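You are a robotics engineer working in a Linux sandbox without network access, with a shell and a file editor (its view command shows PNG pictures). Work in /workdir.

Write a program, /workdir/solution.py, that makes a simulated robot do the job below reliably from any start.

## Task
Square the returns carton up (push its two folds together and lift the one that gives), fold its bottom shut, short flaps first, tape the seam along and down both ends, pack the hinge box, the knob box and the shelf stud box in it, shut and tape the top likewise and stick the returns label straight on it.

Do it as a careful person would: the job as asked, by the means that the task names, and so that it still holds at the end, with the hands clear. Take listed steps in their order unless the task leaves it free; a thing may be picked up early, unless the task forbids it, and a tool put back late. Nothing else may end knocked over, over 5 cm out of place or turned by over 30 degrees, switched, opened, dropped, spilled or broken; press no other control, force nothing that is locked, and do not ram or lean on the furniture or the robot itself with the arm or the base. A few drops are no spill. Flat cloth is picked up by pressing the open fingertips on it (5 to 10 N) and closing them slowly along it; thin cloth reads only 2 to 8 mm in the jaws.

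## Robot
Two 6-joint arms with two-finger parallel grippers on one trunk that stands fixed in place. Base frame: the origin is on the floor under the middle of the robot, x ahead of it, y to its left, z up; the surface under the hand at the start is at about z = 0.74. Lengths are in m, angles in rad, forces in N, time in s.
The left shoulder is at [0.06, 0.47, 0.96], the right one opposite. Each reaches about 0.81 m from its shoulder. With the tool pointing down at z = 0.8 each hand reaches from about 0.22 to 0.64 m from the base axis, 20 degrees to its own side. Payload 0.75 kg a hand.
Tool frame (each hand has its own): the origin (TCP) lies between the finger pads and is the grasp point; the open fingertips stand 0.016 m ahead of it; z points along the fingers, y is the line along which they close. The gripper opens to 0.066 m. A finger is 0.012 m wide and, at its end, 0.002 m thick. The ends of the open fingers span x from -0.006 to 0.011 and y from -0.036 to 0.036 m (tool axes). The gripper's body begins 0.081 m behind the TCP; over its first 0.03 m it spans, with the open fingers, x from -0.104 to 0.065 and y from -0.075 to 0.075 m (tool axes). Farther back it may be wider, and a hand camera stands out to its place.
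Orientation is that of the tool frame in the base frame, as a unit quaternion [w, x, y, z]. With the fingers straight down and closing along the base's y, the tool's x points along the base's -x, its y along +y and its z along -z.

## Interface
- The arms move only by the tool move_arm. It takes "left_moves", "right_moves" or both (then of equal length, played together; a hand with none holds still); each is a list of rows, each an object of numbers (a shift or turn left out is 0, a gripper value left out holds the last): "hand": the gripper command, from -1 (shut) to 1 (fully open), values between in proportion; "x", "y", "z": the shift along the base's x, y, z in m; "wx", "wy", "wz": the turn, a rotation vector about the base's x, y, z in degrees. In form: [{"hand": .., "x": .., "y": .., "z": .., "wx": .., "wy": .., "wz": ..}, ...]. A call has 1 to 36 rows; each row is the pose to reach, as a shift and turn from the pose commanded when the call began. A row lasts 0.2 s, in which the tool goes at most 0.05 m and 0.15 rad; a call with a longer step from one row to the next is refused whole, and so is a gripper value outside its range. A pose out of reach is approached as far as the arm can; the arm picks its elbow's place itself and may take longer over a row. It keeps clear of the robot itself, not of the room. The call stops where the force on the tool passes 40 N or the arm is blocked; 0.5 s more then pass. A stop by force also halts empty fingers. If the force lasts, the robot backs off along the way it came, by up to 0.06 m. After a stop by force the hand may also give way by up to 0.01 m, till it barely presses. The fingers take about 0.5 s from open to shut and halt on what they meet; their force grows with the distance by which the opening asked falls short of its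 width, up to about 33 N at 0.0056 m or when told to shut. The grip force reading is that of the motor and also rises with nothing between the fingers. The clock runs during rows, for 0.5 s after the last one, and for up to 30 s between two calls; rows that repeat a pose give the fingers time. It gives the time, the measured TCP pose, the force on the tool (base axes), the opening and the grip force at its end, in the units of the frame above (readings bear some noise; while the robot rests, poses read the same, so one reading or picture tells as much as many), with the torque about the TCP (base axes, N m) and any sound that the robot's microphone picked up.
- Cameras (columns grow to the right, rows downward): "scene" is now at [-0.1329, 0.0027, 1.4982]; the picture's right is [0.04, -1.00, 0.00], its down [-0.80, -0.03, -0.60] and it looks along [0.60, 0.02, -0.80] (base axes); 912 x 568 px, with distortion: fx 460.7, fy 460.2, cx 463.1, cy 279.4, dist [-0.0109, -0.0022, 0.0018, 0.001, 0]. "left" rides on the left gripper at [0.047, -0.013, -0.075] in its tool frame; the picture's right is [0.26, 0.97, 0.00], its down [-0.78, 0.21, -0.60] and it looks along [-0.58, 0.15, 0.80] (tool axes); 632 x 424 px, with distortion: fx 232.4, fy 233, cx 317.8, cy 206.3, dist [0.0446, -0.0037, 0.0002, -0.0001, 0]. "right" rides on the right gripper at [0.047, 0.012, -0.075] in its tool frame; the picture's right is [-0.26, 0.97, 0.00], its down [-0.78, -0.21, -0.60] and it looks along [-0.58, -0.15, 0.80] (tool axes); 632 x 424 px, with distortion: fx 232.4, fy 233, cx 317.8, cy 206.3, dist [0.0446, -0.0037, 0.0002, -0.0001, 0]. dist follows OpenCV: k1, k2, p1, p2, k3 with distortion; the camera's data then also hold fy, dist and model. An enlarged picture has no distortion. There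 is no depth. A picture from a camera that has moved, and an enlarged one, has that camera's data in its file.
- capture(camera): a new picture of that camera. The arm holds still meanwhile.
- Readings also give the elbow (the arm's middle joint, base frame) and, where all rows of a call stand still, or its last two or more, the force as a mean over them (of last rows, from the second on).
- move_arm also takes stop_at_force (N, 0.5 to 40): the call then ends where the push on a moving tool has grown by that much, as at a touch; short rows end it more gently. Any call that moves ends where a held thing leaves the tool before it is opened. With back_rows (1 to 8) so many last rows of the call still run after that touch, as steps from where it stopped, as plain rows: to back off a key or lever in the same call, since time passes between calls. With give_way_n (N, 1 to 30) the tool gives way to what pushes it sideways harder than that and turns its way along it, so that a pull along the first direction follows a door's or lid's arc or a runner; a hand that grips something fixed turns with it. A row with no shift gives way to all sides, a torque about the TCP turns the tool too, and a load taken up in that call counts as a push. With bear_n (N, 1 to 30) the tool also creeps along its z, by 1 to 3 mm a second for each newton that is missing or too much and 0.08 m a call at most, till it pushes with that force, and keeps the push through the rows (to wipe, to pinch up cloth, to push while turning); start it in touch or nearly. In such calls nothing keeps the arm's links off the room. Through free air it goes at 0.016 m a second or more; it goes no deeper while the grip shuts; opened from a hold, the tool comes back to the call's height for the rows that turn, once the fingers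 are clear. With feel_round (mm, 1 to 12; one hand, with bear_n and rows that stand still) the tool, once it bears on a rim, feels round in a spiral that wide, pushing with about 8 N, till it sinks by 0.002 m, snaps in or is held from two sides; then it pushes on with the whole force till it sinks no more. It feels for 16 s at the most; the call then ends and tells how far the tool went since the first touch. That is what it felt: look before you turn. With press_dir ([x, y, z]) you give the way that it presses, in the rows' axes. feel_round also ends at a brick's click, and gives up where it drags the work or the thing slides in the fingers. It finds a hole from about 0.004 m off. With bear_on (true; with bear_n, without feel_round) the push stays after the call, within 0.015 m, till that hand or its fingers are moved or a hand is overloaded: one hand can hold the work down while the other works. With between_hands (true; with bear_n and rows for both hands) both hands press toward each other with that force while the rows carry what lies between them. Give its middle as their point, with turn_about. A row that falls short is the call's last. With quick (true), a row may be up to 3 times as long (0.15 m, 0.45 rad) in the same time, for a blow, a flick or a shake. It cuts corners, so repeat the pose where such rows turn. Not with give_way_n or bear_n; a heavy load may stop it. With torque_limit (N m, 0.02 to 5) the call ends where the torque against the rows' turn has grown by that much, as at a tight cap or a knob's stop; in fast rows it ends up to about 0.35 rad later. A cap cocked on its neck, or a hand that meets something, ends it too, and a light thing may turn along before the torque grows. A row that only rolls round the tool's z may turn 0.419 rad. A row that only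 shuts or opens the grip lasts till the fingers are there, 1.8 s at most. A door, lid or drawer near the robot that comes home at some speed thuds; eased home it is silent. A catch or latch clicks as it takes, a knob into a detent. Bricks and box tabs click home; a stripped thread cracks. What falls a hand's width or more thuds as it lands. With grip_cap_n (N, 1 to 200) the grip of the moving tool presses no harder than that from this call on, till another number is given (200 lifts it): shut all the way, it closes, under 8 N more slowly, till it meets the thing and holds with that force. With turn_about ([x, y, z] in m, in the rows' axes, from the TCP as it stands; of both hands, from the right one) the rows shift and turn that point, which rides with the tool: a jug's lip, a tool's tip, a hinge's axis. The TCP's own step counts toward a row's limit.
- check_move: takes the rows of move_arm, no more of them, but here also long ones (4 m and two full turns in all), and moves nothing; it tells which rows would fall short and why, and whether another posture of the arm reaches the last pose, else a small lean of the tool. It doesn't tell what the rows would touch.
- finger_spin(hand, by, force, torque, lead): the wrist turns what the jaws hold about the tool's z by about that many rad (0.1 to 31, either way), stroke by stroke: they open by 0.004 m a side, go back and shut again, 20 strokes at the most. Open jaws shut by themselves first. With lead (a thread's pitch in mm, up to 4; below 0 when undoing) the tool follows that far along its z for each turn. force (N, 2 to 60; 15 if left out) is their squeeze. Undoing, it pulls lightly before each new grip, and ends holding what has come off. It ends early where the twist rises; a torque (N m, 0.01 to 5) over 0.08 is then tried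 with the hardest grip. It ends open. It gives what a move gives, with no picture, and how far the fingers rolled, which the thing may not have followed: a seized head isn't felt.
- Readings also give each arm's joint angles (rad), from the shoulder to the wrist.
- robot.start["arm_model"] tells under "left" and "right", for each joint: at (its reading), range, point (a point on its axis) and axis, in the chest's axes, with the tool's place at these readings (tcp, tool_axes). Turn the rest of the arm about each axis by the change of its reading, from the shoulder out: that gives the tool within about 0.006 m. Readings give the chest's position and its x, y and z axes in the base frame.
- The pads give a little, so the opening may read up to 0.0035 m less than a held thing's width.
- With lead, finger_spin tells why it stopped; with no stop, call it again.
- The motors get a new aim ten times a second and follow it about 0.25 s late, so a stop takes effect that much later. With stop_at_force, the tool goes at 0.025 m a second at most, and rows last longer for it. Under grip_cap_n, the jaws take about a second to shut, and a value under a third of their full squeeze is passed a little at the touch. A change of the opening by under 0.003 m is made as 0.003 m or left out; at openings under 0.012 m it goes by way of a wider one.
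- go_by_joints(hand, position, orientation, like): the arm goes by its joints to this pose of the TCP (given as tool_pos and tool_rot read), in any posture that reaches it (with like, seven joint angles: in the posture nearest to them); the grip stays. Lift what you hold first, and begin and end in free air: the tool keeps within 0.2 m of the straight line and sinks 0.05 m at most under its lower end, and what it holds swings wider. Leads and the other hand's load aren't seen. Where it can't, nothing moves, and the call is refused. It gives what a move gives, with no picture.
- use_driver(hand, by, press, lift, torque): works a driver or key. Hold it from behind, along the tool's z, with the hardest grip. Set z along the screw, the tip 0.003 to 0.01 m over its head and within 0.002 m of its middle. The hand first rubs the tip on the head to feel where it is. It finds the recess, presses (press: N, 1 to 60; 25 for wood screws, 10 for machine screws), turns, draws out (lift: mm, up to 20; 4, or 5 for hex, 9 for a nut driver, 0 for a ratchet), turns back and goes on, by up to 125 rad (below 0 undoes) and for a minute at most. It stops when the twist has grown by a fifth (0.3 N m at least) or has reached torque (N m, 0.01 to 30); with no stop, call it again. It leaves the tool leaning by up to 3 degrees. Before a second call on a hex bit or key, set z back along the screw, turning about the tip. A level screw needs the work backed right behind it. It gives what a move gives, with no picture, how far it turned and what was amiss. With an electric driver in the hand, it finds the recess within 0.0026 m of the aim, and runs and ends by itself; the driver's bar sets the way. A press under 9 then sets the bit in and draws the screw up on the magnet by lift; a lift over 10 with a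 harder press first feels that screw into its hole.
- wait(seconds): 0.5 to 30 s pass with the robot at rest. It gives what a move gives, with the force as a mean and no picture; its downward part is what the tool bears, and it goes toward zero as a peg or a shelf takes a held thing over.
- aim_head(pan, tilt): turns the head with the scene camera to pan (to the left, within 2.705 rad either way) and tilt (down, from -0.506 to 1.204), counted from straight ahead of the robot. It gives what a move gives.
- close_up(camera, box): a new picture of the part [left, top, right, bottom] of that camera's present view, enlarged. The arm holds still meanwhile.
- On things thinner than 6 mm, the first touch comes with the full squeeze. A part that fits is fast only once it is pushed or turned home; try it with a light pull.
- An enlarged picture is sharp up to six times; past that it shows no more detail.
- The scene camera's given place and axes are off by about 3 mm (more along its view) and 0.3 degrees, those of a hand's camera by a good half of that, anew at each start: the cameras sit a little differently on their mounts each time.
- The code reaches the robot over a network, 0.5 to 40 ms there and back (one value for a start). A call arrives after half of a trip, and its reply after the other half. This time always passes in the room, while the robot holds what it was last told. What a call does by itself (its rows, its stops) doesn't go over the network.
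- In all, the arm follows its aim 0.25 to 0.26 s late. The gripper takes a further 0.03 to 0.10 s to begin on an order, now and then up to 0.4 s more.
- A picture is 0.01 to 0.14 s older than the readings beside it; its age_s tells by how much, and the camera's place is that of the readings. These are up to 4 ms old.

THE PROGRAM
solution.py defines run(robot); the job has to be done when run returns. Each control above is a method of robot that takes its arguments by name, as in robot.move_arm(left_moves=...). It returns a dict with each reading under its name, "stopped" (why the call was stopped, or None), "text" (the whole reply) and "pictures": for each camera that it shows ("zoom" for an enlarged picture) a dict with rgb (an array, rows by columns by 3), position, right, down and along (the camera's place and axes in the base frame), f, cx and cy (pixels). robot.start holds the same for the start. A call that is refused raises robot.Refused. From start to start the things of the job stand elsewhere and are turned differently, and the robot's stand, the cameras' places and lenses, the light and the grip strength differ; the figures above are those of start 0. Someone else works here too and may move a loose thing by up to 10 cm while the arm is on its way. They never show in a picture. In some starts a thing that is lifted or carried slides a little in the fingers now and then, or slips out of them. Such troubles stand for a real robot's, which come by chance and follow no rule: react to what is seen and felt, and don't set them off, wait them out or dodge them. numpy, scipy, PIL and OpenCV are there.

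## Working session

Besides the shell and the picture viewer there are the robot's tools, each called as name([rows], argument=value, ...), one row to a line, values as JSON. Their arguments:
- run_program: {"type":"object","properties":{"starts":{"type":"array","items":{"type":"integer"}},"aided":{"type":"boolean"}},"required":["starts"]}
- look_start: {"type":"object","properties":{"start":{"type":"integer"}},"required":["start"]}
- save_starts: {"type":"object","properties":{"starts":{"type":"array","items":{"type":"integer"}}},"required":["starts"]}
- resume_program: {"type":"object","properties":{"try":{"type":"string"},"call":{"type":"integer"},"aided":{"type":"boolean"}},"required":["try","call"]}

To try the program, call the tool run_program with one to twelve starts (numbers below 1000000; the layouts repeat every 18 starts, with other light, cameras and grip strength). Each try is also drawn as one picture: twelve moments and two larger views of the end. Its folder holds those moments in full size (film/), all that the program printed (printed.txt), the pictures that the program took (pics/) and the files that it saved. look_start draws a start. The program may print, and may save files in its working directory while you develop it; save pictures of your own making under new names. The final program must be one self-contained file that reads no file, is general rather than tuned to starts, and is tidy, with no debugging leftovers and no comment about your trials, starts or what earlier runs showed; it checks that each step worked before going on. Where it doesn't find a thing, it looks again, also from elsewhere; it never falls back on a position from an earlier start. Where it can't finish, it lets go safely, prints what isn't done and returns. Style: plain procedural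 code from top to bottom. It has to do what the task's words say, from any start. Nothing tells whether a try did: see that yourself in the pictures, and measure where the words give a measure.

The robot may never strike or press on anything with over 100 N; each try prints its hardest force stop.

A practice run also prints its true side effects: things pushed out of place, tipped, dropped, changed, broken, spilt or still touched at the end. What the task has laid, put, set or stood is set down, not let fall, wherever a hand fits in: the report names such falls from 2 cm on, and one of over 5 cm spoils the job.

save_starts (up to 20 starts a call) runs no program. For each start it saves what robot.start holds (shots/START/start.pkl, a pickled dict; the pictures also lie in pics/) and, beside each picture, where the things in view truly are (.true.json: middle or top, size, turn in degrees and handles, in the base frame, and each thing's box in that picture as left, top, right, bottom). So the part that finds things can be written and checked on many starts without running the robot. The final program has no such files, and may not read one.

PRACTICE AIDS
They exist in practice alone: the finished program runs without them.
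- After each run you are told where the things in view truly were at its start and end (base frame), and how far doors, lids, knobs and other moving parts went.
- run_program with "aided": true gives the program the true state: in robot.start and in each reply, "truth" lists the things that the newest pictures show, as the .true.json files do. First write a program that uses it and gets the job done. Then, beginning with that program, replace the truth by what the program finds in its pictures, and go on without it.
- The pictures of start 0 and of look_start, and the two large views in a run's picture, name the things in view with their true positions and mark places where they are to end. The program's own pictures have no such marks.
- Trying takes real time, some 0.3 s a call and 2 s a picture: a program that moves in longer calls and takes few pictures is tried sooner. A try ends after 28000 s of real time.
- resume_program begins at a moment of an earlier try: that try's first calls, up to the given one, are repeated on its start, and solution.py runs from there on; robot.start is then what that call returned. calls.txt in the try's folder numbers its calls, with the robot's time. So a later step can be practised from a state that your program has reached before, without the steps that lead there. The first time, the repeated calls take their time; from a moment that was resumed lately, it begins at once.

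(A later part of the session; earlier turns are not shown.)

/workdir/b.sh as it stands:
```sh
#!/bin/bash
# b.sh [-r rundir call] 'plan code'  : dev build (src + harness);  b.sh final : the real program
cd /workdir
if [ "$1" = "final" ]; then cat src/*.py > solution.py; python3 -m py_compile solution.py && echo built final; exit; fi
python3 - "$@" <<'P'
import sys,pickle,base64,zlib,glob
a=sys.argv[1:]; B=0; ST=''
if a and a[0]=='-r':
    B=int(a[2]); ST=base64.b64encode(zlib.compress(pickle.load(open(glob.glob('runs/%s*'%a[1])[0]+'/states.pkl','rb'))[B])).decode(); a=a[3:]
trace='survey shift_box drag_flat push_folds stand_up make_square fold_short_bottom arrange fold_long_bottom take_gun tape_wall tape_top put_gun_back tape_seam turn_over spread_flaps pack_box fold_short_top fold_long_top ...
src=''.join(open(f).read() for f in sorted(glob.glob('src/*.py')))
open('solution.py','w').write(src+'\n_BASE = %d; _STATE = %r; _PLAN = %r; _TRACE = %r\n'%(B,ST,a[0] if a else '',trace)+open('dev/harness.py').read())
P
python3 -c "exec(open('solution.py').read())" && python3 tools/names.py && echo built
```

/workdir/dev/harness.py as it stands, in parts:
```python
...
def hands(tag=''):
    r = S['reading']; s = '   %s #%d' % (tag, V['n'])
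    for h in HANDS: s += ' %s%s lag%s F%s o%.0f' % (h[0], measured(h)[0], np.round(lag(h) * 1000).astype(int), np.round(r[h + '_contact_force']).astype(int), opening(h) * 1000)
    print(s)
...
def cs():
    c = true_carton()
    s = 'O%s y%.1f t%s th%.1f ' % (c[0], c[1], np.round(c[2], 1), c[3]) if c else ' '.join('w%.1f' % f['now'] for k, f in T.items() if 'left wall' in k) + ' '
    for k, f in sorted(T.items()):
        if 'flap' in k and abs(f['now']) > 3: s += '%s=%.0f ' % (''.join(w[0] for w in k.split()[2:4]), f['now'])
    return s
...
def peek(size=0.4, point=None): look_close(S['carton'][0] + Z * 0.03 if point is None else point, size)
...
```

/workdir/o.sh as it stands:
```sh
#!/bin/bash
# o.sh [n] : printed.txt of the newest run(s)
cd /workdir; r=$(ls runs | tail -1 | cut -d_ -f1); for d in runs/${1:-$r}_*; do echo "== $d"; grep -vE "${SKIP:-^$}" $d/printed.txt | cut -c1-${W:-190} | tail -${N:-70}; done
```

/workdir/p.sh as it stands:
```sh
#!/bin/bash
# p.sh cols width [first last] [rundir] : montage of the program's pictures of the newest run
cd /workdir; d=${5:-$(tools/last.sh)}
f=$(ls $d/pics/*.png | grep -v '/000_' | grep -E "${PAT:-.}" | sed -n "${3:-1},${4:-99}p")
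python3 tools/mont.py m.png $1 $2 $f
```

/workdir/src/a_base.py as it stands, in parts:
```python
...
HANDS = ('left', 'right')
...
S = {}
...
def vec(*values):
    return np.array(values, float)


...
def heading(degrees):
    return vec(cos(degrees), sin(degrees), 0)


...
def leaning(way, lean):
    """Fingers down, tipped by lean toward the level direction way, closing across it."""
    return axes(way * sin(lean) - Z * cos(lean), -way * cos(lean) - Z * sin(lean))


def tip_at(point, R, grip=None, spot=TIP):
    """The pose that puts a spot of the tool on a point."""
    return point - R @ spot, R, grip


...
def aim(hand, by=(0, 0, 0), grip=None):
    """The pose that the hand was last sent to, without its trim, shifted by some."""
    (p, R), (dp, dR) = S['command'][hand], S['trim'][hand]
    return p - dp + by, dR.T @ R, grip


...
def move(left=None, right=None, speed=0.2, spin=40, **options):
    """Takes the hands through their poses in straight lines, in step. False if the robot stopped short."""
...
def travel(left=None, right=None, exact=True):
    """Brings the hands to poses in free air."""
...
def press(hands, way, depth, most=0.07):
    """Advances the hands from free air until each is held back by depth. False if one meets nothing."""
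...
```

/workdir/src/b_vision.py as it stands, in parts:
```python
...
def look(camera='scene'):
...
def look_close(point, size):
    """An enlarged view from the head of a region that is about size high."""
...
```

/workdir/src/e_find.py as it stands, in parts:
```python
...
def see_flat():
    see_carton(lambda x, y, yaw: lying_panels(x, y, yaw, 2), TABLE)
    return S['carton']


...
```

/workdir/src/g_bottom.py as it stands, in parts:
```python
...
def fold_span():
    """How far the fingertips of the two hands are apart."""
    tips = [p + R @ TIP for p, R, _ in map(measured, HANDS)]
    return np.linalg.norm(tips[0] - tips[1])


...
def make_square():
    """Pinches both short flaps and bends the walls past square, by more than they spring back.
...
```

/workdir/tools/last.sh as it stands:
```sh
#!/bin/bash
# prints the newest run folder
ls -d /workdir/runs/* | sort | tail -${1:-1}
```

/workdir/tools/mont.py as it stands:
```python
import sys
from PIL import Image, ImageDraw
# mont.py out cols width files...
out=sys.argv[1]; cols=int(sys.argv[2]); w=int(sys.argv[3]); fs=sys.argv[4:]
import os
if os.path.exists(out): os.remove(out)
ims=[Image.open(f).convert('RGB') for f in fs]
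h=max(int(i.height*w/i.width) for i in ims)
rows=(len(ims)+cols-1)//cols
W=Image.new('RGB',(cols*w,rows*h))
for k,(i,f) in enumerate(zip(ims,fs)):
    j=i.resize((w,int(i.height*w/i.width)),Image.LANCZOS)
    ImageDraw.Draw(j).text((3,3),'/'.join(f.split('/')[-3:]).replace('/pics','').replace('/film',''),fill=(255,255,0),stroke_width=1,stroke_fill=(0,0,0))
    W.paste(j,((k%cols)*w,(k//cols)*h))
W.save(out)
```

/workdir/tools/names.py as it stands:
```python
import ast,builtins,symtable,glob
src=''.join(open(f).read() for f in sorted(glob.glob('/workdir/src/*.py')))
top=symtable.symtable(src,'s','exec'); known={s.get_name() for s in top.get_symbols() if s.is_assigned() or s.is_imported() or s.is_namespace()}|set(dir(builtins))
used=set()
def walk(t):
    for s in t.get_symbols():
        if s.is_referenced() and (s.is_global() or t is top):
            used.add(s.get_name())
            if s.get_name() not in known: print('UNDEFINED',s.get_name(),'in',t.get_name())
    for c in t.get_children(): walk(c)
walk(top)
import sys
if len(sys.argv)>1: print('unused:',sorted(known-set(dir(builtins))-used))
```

resume_program(try="070_start0", call=98, aided=true)

```text
start 0: the program ran to its end; ended at 281 s after 57 calls; force stops 1, the hardest at 40 N; side effects: none; picture: runs/078_start0/film.png
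truly, at the start (base frame, m): returns carton middle [0.375, -0.132, 0.742], turned -90.0 degrees; hinge box middle [0.338, 0.208, 0.759], turned -56.0 degrees; returns carton inside top [0.331, -0.133, 0.818], turned -90.0 degrees; knob box middle [0.325, 0.058, 0.759], turned 24.0 degrees; shelf stud box middle [0.531, 0.038, 0.754], turned 117.0 degrees; returns label middle [0.523, 0.204, 0.815], turned -117.0 degrees; returns carton left wall middle [0.375, -0.097, 0.748], turned to 2.0 degrees (shut 90.0, open 0.0); returns carton left bottom flap middle [0.29, -0.098, 0.748], turned to 0.0 degrees (shut 90.0, open 0.0); returns carton front bottom flap middle [0.287, -0.133, 0.742], turned to 0.0 degrees (shut 90.0, open 0.0); label feeder middle [0.546, 0.193, 0.777], turned -117.0 degrees; returns carton left top flap middle [0.46, -0.097, 0.748], turned to 0.0 degrees (shut 90.0, open 0.0); returns carton front top flap middle [0.464, -0.132, 0.742], turned to 0.0 degrees (shut 90.0, open 0.0); returns carton back wall middle [0.376, -0.282, 0.751], turned to 178.0 degrees (shut 90.0, open 0.0); returns carton back bottom flap middle [0.288, -0.283, 0.751], turned to 0.0 degrees (shut 90.0, open 0.0); returns carton back top flap middle [0.465, -0.282, 0.751], turned to 0.0 degrees (shut 90.0, open 0.0)
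truly, at the end (base frame, m): returns carton middle [0.275, -0.068, 0.866], turned -91.0 degrees; hinge box middle [0.337, 0.245, 0.759], turned -151.0 degrees; returns carton inside top [0.352, -0.069, 0.911], turned -91.0 degrees; knob box middle [0.294, 0.341, 0.759], turned -150.0 degrees; shelf stud box middle [0.593, 0.322, 0.754], turned 149.0 degrees; returns label middle [0.523, 0.204, 0.815], turned -117.0 degrees; returns carton left bottom flap middle [0.353, 0.004, 0.918], turned to 82.4 degrees (shut 90.0, open 0.0); returns carton right bottom flap middle [0.351, -0.144, 0.918], turned to 83.2 degrees (shut 90.0, open 0.0); returns carton left wall middle [0.353, 0.042, 0.866], turned to 89.7 degrees (shut 90.0, open 0.0); returns carton right wall middle [0.35, -0.181, 0.866], turned to 89.7 degrees (shut 90.0, open 0.0); returns carton back bottom flap middle [0.428, -0.071, 0.955], turned to 0.8 degrees (shut 90.0, open 0.0); returns carton front bottom flap middle [0.275, -0.068, 0.955], turned to 0.1 degrees (shut 90.0, open 0.0); returns carton left top flap middle [0.353, 0.043, 0.782], turned to -1.3 degrees (shut 90.0, open 0.0); returns carton right top flap middle [0.35, -0.182, 0.782], turned to -1.2 degrees (shut 90.0, open 0.0); returns carton back wall middle [0.429, -0.071, 0.866], turned to 90.3 degrees (shut 90.0, open 0.0); returns carton back top flap middle [0.428, -0.071, 0.778], turned to 0.9 degrees (shut 90.0, open 0.0)
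truly, parts that move: returns carton left wall turns from 90 (shut) to 0 (open) degrees: 2 at the start, 2 to 135 on the way, 89.7 at the end; returns carton left bottom flap turns from 90 (shut) to 0 (open) degrees: 0 at the start, -8.7 to 136.2 on the way, 82.4 at the end; returns carton front bottom flap turns from 90 (shut) to 0 (open) degrees: 0 at the start, 0 to 0.1 on the way, 0.1 at the end; returns carton left top flap turns from 90 (shut) to 0 (open) degrees: 0 at the start, -1.5 to 0 on the way, -1.3 at the end; returns carton front top flap turns from 90 (shut) to 0 (open) degrees: 0 at the start, -0.1 to 3.1 on the way, 1.2 at the end; returns carton back wall turns from 90 (shut) to 0 (open) degrees: 178 at the start, 45 to 178 on the way, 90.3 at the end; returns carton back bottom flap turns from 90 (shut) to 0 (open) degrees: 0 at the start, -9.6 to 9.4 on the way, 0.8 at the end; returns carton back top flap turns from 90 (shut) to 0 (open) degrees: 0 at the start, 0 to 6.3 on the way, 0.9 at the end
   carton #99 [ 0.373 -0.216] -90.0 [] m0.95   
   choose to_square [ 0.37 -0.22] -90 37
   STOP #117 stopped in row 2 (right hand): the force on the tool passed its limit at 40 N (the readings are from after the stop); the commanded pose is now the measured one
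   carton #122 [ 0.367 -0.202] -89.2 [50.] m0.97 err [ -1. -30.] -0.4  th47.5 
MARK 122 push_folds t=172 real=55 O[ 0.368 -0.172  0.799] y-88.9 t[ 1.  0. -0.] th47.5 
   carton #124 [ 0.367 -0.201] -89.2 [50.] m0.97 err [ -1. -30.] -0.4  th47.5 
   choose to_stand [ 0.37 -0.2 ] -90 31
   SHORT #130 right hand out of reach, approached as far as the arm can: row 1 (row 1: the arm can't take that pose from this posture; short by 0.0 m and 0.052 rad)
MARK 133 stand_up t=198 real=75 O[ 0.325 -0.174  0.866] y-87.0 t[-0. -0. -1.] th43.9 
   carton #134 [ 0.326 -0.181] -87.7 [ 45.  -0.   1.   0. -13.] m0.89 err [ 2. -7.] -0.7  th43.9 
   choose to_fold_short [ 0.36 -0.08] -90 25
    th43.9  #135 l[ 0.315 -0.066  1.009] lag[-4  6  8] F[ 3 -7  2] o50 r[ 0.31  -0.294  1.014] lag[1 3 2] F[1 0 0] o50
    th43.9  #136 l[ 0.309 -0.061  1.018] lag[-2  8  8] F[ 1 -6  2] o50 r[ 0.311 -0.292  1.014] lag[2 3 4] F[ 0 -2  0] o50
    th43.9  #137 l[ 0.309 -0.059  0.973] lag[-3  6  4] F[ 3 -5  1] o50 r[ 0.312 -0.29   0.968] lag[1 1 2] F[0 0 1] o50
    th46.5 lb=-9 rb=-8  #138 l[ 0.313 -0.057  0.972] lag[-6  4  6] F[ 2 -2 -1] o2 r[ 0.312 -0.292  0.966] lag[1 3 4] F[ 1 -1  4] o2
    th135.0 rb=-4  #139 l[0.326 0.002 0.985] lag[23 23 -2] F[-6 -2 -1] o3 r[ 0.352 -0.197  0.974] lag[ 2 -5  2] F[ 2  7 -2] o5
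    th122.6 lb=-5  #141 l[0.34  0.017 0.979] lag[ 4 13  4] F[  3 -12  -1] o2 r[ 0.345 -0.191  0.969] lag[ 3 -5  8] F[3 7 1] o2
    th95.2  #142 l[0.337 0.026 0.978] lag[ 4 11  4] F[ 2 -9  0] o2 r[ 0.341 -0.189  0.968] lag[ 6 -1  8] F[-1  1 -1] o2
    th94.6  #143 l[0.338 0.028 0.973] lag[3 9 2] F[ 1 -6  1] o2 r[ 0.343 -0.187  0.968] lag[ 4 -3  1] F[-1  2  3] o2
    th93.4  #144 l[0.343 0.032 0.971] lag[-2  5  4] F[ 2 -6  1] o42 r[ 0.343 -0.187  0.968] lag[ 4 -3  1] F[-1  1  0] o42
    th93.4  #145 l[0.343 0.033 1.015] lag[-2  4 10] F[-1  0 -1] o42 r[ 0.342 -0.191  1.003] lag[ 5  1 16] F[ 0  1 -2] o42
     #146 l[0.286 0.622 1.04 ] lag[ -5   3 -10] F[3 1 1] o66 r[ 0.281 -0.627  1.025] lag[0 2 5] F[3 0 1] o66
   carton #147 [ 0.355 -0.073] -91.4 [93.  2.  0.  1. -1.] m0.98   
MARK 147 make_square t=237 real=116  
MARK 154 fold_short_bottom t=281 real=151 O[ 0.352 -0.07   0.866] y-91.0 t[-0. -0. -1.] th89.7 lb=82 rb=83
```

```bash
cd /workdir && N=42 W=170 ./o.sh | head -24
```

```text
== runs/078_start0
   carton #99 [ 0.373 -0.216] -90.0 [] m0.95   
   choose to_square [ 0.37 -0.22] -90 37
   STOP #117 stopped in row 2 (right hand): the force on the tool passed its limit at 40 N (the readings are from after the stop); the commanded pose is now the measured 
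   carton #122 [ 0.367 -0.202] -89.2 [50.] m0.97 err [ -1. -30.] -0.4  th47.5 
MARK 122 push_folds t=172 real=55 O[ 0.368 -0.172  0.799] y-88.9 t[ 1.  0. -0.] th47.5 
   carton #124 [ 0.367 -0.201] -89.2 [50.] m0.97 err [ -1. -30.] -0.4  th47.5 
   choose to_stand [ 0.37 -0.2 ] -90 31
   SHORT #130 right hand out of reach, approached as far as the arm can: row 1 (row 1: the arm can't take that pose from this posture; short by 0.0 m and 0.052 rad)
MARK 133 stand_up t=198 real=75 O[ 0.325 -0.174  0.866] y-87.0 t[-0. -0. -1.] th43.9 
   carton #134 [ 0.326 -0.181] -87.7 [ 45.  -0.   1.   0. -13.] m0.89 err [ 2. -7.] -0.7  th43.9 
   choose to_fold_short [ 0.36 -0.08] -90 25
    th43.9  #135 l[ 0.315 -0.066  1.009] lag[-4  6  8] F[ 3 -7  2] o50 r[ 0.31  -0.294  1.014] lag[1 3 2] F[1 0 0] o50
    th43.9  #136 l[ 0.309 -0.061  1.018] lag[-2  8  8] F[ 1 -6  2] o50 r[ 0.311 -0.292  1.014] lag[2 3 4] F[ 0 -2  0] o50
    th43.9  #137 l[ 0.309 -0.059  0.973] lag[-3  6  4] F[ 3 -5  1] o50 r[ 0.312 -0.29   0.968] lag[1 1 2] F[0 0 1] o50
    th46.5 lb=-9 rb=-8  #138 l[ 0.313 -0.057  0.972] lag[-6  4  6] F[ 2 -2 -1] o2 r[ 0.312 -0.292  0.966] lag[1 3 4] F[ 1 -1  4] o2
    th135.0 rb=-4  #139 l[0.326 0.002 0.985] lag[23 23 -2] F[-6 -2 -1] o3 r[ 0.352 -0.197  0.974] lag[ 2 -5  2] F[ 2  7 -2] o5
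    th122.6 lb=-5  #141 l[0.34  0.017 0.979] lag[ 4 13  4] F[  3 -12  -1] o2 r[ 0.345 -0.191  0.969] lag[ 3 -5  8] F[3 7 1] o2
    th95.2  #142 l[0.337 0.026 0.978] lag[ 4 11  4] F[ 2 -9  0] o2 r[ 0.341 -0.189  0.968] lag[ 6 -1  8] F[-1  1 -1] o2
    th94.6  #143 l[0.338 0.028 0.973] lag[3 9 2] F[ 1 -6  1] o2 r[ 0.343 -0.187  0.968] lag[ 4 -3  1] F[-1  2  3] o2
    th93.4  #144 l[0.343 0.032 0.971] lag[-2  5  4] F[ 2 -6  1] o42 r[ 0.343 -0.187  0.968] lag[ 4 -3  1] F[-1  1  0] o42
    th93.4  #145 l[0.343 0.033 1.015] lag[-2  4 10] F[-1  0 -1] o42 r[ 0.342 -0.191  1.003] lag[ 5  1 16] F[ 0  1 -2] o42
     #146 l[0.286 0.622 1.04 ] lag[ -5   3 -10] F[3 1 1] o66 r[ 0.281 -0.627  1.025] lag[0 2 5] F[3 0 1] o66
   carton #147 [ 0.355 -0.073] -91.4 [93.  2.  0.  1. -1.] m0.98   
```

```bash
cd /workdir
sed -n '100,135p' runs/078_start0/calls.txt | tr '\n' ';'; ./b.sh -r 078 147 'V["verbose"]=2
O,yaw=S["carton"]; peek()
folds = short_bottom_folds(O, yaw)
travel(*[shifted(pose, Z * 0.04) for pose in folds[0]])
move_both(folds[:-1], speed=0.07)
for st in ((172,0.042,22),(178,0.045,18),(185,0.05,18)):
    move_both([folding(O-Z*0.002, heading(yaw), 0.11, *st)], speed=0.07); print([np.round(np.degrees(turn_between(measured(h)[1],aim(h)[1]))) for h in HANDS], [l for l in V["last"]["text"].split("\n") if "hand" in l][:2]); peek(0.3,O+Z*0.08)
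'
```

```text
100 127.7 s move_arm;101 128.4 s move_arm;102 129.2 s move_arm;103 129.9 s move_arm;104 130.6 s move_arm;105 131.4 s move_arm;106 132.7 s move_arm;107 134.8 s move_arm;108 135.8 s move_arm;109 136.7 s move_arm;110 137.6 s move_arm;111 138.6 s move_arm;112 139.5 s move_arm;113 140.4 s move_arm;114 141.4 s move_arm;115 142.3 s move_arm;116 143.2 s move_arm;117 144.0 s move_arm;118 144.9 s move_arm;119 148.7 s move_arm;120 169.2 s wait;121 172.1 s move_arm;122 172.2 s close_up;123 176.9 s move_arm;124 176.9 s close_up;125 182.1 s move_arm;126 182.9 s move_arm;127 184.2 s move_arm;128 186.6 s move_arm;129 191.0 s move_arm;130 192.8 s move_arm;131 193.5 s go_by_joints;132 194.4 s move_arm;133 198.4 s move_arm;134 198.4 s close_up;135 203.6 s move_arm;built
```

resume_program(try="078_start0", call=147, aided=true)

```text
start 0: the program ran to its end; ended at 250 s after 12 calls; force stops 1, the hardest at 40 N; side effects: rt carton left bottom is still touched; rt carton right bottom is still touched; rt carton back bottom is still touched; picture: runs/079_start0/film.png
truly, at the start (base frame, m): returns carton middle [0.375, -0.132, 0.742], turned -90.0 degrees; hinge box middle [0.338, 0.208, 0.759], turned -56.0 degrees; returns carton inside top [0.331, -0.133, 0.818], turned -90.0 degrees; knob box middle [0.325, 0.058, 0.759], turned 24.0 degrees; shelf stud box middle [0.531, 0.038, 0.754], turned 117.0 degrees; returns label middle [0.523, 0.204, 0.815], turned -117.0 degrees; returns carton left wall middle [0.375, -0.097, 0.748], turned to 2.0 degrees (shut 90.0, open 0.0); returns carton left bottom flap middle [0.29, -0.098, 0.748], turned to 0.0 degrees (shut 90.0, open 0.0); returns carton front bottom flap middle [0.287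, -0.133, 0.742], turned to 0.0 degrees (shut 90.0, open 0.0); label feeder middle [0.546, 0.193, 0.777], turned -117.0 degrees; returns carton left top flap middle [0.46, -0.097, 0.748], turned to 0.0 degrees (shut 90.0, open 0.0); returns carton front top flap middle [0.464, -0.132, 0.742], turned to 0.0 degrees (shut 90.0, open 0.0); returns carton back wall middle [0.376, -0.282, 0.751], turned to 178.0 degrees (shut 90.0, open 0.0); returns carton back bottom flap middle [0.288, -0.283, 0.751], turned to 0.0 degrees (shut 90.0, open 0.0); returns carton back top flap middle [0.465, -0.282, 0.751], turned to 0.0 degrees (shut 90.0, open 0.0)
truly, at the end (base frame, m): returns carton middle [0.279, -0.071, 0.866], turned -92.0 degrees; hinge box middle [0.337, 0.245, 0.759], turned -151.0 degrees; returns carton inside top [0.356, -0.073, 0.911], turned -92.0 degrees; knob box middle [0.294, 0.341, 0.759], turned -150.0 degrees; shelf stud box middle [0.593, 0.322, 0.754], turned 149.0 degrees; returns label middle [0.523, 0.204, 0.815], turned -117.0 degrees; returns carton right bottom flap middle [0.353, -0.157, 0.885], turned to 136.8 degrees (shut 90.0, open 0.0); returns carton left bottom flap middle [0.36, 0.017, 0.883], turned to 142.3 degrees (shut 90.0, open 0.0); returns carton left wall middle [0.36, 0.04, 0.866], turned to 91.2 degrees (shut 90.0, open 0.0); returns carton right wall middle [0.353, -0.183, 0.866], turned to 91.2 degrees (shut 90.0, open 0.0); returns carton back bottom flap middle [0.432, -0.072, 0.955], turned to 0.9 degrees (shut 90.0, open 0.0); returns carton back wall middle [0.433, -0.072, 0.866], turned to 88.8 degrees (shut 90.0, open 0.0); returns carton front bottom flap middle [0.279, -0.071, 0.955], turned to 0.1 degrees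 (shut 90.0, open 0.0); returns carton right top flap middle [0.352, -0.184, 0.781], turned to -1.2 degrees (shut 90.0, open 0.0); returns carton left top flap middle [0.36, 0.041, 0.781], turned to -1.3 degrees (shut 90.0, open 0.0); returns carton back top flap middle [0.431, -0.072, 0.778], turned to 2.8 degrees (shut 90.0, open 0.0)
truly, parts that move: returns carton left wall turns from 90 (shut) to 0 (open) degrees: 2 at the start, 2 to 135 on the way, 91.2 at the end; returns carton left bottom flap turns from 90 (shut) to 0 (open) degrees: 0 at the start, -8.7 to 142.3 on the way, 142.3 at the end; returns carton front bottom flap turns from 90 (shut) to 0 (open) degrees: 0 at the start, 0 to 0.1 on the way, 0.1 at the end; returns carton left top flap turns from 90 (shut) to 0 (open) degrees: 0 at the start, -1.5 to 0 on the way, -1.3 at the end; returns carton front top flap turns from 90 (shut) to 0 (open) degrees: 0 at the start, -0.2 to 3.1 on the way, -0.2 at the end; returns carton back wall turns from 90 (shut) to 0 (open) degrees: 178 at the start, 45 to 178 on the way, 88.8 at the end; returns carton back bottom flap turns from 90 (shut) to 0 (open) degrees: 0 at the start, -9.6 to 9.4 on the way, 0.9 at the end; returns carton back top flap turns from 90 (shut) to 0 (open) degrees: 0 at the start, 0 to 6.3 on the way, 2.8 at the end
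    th93.4  #149 l[0.359 0.081 1.02 ] lag[ 0 -1 -3] F[-3  3 -1] o66 r[ 0.351 -0.23   1.014] lag[0 2 4] F[0 0 3] o66
    th93.4  #150 l[0.363 0.08  1.02 ] lag[-5  0 -6] F[0 1 0] o66 r[ 0.349 -0.229  1.014] lag[2 4 8] F[-2 -1 -1] o66
    th93.4  #151 l[0.36  0.079 1.015] lag[-6  2 -3] F[ 2 -1  1] o66 r[ 0.351 -0.228  1.016] lag[ 3  4 10] F[-2 -2 -1] o66
    th91.2 lb=105 rb=102  #152 l[0.365 0.002 0.929] lag[-12   5 -27] F[ 0  1 13] o66 r[ 0.36  -0.145  0.927] lag[ -5  -3 -11] F[-2 -2 14] o66
    th91.2 lb=128 rb=124  #153 l[0.364 0.013 0.924] lag[-11  11 -37] F[-1 -1 17] o66 r[ 0.36  -0.156  0.92 ] lag[ -5  -9 -20] F[-4  0 18] o66
[array([ 4.,  2., -1.]), array([-4.,  3., -0.])] []
    th91.2 lb=140 rb=135  #155 l[0.366 0.017 0.923] lag[-14  10 -40] F[-1  2 18] o66 r[ 0.362 -0.16   0.918] lag[ -7  -8 -22] F[-4 -2 22] o66
[array([ 5.,  2., -1.]), array([-4.,  4.,  0.])] []
    th91.2 lb=142 rb=137  #157 l[0.368 0.016 0.921] lag[-16  16 -45] F[ 6 -8 23] o66 r[ 0.364 -0.161  0.917] lag[ -9 -14 -27] F[-3  0 26] o66
[array([ 5.,  3., -1.]), array([-4.,  4., -0.])] []
```

```bash
cd /workdir
cat > dev/x1.py <<'P'
def trial(ll, rl, lift=0.085):
    F, yaw = see_flat(); u = heading(yaw)
    travel(tip_at(F - u * 0.207 + Z * 0.028, leaning(u, ll), 1), tip_at(F + u * 0.207 + Z * 0.028, leaning(-u, rl), 1))
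    press(HANDS, -Z, 0.005)
    move(aim('left', u * 0.028), aim('right', -u * 0.04), speed=0.05); hands(cs()[-8:])
    look_close(F - u * 0.185, 0.06); look('left'); look_close(F + u * 0.185, 0.06); look('right')
    move(right=aim('right', Z * lift - u * 0.016), speed=0.06); peek(0.3); look('left'); look('right'); peek(0.3); hands(cs()[-8:])
    span = fold_span()
    for _ in range(14):
        forces = [vec(*S['reading'][hand + '_contact_force']) for hand in HANDS]
        relief = (forces[0] - u * (forces[0] @ u) - Z * 7) * 0.0003
        if fold_span() < span - 0.01 or not move(aim('left', u * 0.002 + relief), aim('right', Z * 0.001 - u * 0.004), speed=0.012): break
        hands(cs()[-8:])
P
./b.sh -r 070 98 "$(cat dev/x1.py)
trial(15,30)"
```

```text
built
```

resume_program(try="070_start0", call=98, aided=true)

```text
start 0: the program ran to its end; ended at 139 s after 23 calls; force stops 1, the hardest at 51 N; side effects: none; picture: runs/080_start0/film.png
truly, at the start (base frame, m): returns carton middle [0.375, -0.132, 0.742], turned -90.0 degrees; hinge box middle [0.338, 0.208, 0.759], turned -56.0 degrees; returns carton inside top [0.331, -0.133, 0.818], turned -90.0 degrees; knob box middle [0.325, 0.058, 0.759], turned 24.0 degrees; shelf stud box middle [0.531, 0.038, 0.754], turned 117.0 degrees; returns label middle [0.523, 0.204, 0.815], turned -117.0 degrees; returns carton left wall middle [0.375, -0.097, 0.748], turned to 2.0 degrees (shut 90.0, open 0.0); returns carton left bottom flap middle [0.29, -0.098, 0.748], turned to 0.0 degrees (shut 90.0, open 0.0); returns carton front bottom flap middle [0.287, -0.133, 0.742], turned to 0.0 degrees (shut 90.0, open 0.0); label feeder middle [0.546, 0.193, 0.777], turned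 -117.0 degrees; returns carton left top flap middle [0.46, -0.097, 0.748], turned to 0.0 degrees (shut 90.0, open 0.0); returns carton front top flap middle [0.464, -0.132, 0.742], turned to 0.0 degrees (shut 90.0, open 0.0); returns carton back wall middle [0.376, -0.282, 0.751], turned to 178.0 degrees (shut 90.0, open 0.0); returns carton back bottom flap middle [0.288, -0.283, 0.751], turned to 0.0 degrees (shut 90.0, open 0.0); returns carton back top flap middle [0.465, -0.282, 0.751], turned to 0.0 degrees (shut 90.0, open 0.0)
truly, at the end (base frame, m): returns carton middle [0.375, -0.132, 0.742], turned -90.0 degrees; hinge box middle [0.337, 0.245, 0.759], turned -151.0 degrees; returns carton inside top [0.331, -0.133, 0.818], turned -90.0 degrees; knob box middle [0.294, 0.341, 0.759], turned -150.0 degrees; shelf stud box middle [0.593, 0.322, 0.754], turned 149.0 degrees; returns label middle [0.523, 0.204, 0.815], turned -117.0 degrees; returns carton left wall middle [0.375, -0.097, 0.748], turned to 2.0 degrees (shut 90.0, open 0.0); returns carton left top flap middle [0.46, -0.097, 0.748], turned to 0.0 degrees (shut 90.0, open 0.0); returns carton right wall middle [0.377, -0.318, 0.744], turned to 2.0 degrees (shut 90.0, open 0.0); returns carton left bottom flap middle [0.29, -0.098, 0.748], turned to 0.0 degrees (shut 90.0, open 0.0); returns carton front top flap middle [0.464, -0.132, 0.742], turned to 0.0 degrees (shut 90.0, open 0.0); returns carton right bottom flap middle [0.292, -0.318, 0.744], turned to -0.0 degrees (shut 90.0, open 0.0); returns carton back wall middle [0.376, -0.282, 0.751], turned to 178.0 degrees (shut 90.0, open 0.0); returns carton right top flap middle [0.462, -0.317, 0.744], turned to -0.0 degrees (shut 90.0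, open 0.0); returns carton front bottom flap middle [0.287, -0.133, 0.742], turned to 0.0 degrees (shut 90.0, open 0.0); returns carton back bottom flap middle [0.288, -0.283, 0.751], turned to 0.0 degrees (shut 90.0, open 0.0)
truly, parts that move: returns carton left wall turns from 90 (shut) to 0 (open) degrees: 2 at the start, 2 to 2 on the way, 2 at the end; returns carton left bottom flap turns from 90 (shut) to 0 (open) degrees: 0 at the start, 0 to 0 on the way, 0 at the end; returns carton front bottom flap turns from 90 (shut) to 0 (open) degrees: 0 at the start, 0 to 0 on the way, 0 at the end; returns carton left top flap turns from 90 (shut) to 0 (open) degrees: 0 at the start, 0 to 0 on the way, 0 at the end; returns carton front top flap turns from 90 (shut) to 0 (open) degrees: 0 at the start, 0 to 0 on the way, 0 at the end; returns carton back wall turns from 90 (shut) to 0 (open) degrees: 178 at the start, 178 to 178 on the way, 178 at the end; returns carton back bottom flap turns from 90 (shut) to 0 (open) degrees: 0 at the start, 0 to 0 on the way, 0 at the end; returns carton back top flap turns from 90 (shut) to 0 (open) degrees: 0 at the start, 0 to 0 on the way, 0 at the end
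   carton #99 [ 0.373 -0.216] -90.0 [] m0.95   
   STOP #108 stopped in row 4 (right hand): the force on the tool passed its limit at 51 N (the readings are from after the stop); the commanded pose is now the measured one
   ] th2.0  #108 l[ 0.38  -0.017  0.762] lag[0 0 0] F[ 4 -5  0] o66 r[ 0.373 -0.43   0.758] lag[0 0 0] F[-2  0  3] o66
   ] th2.0  #117 l[ 0.38  -0.017  0.762] lag[0 0 0] F[ 3 -5  1] o66 r[ 0.371 -0.416  0.837] lag[2 2 6] F[ 0  0 -2] o63
   ] th2.0  #118 l[ 0.38  -0.017  0.762] lag[ 1 -2 -2] F[-1  1  2] o66 r[ 0.37  -0.412  0.839] lag[3 2 6] F[ 0  1 -3] o63
   ] th2.0  #119 l[ 0.379 -0.016  0.762] lag[ 2 -5 -3] F[-3  5  2] o66 r[ 0.37  -0.408  0.839] lag[3 2 6] F[ 0  1 -2] o63
   ] th2.0  #120 l[ 0.38  -0.018  0.763] lag[ 0 -6 -5] F[-4  7  5] o66 r[ 0.371 -0.405  0.84 ] lag[2 3 6] F[ 0 -1 -2] o63
```

```bash
cd /workdir && PAT='zoom|left|right' ./p.sh 3 420 2 8
```

```text
(no output)
```

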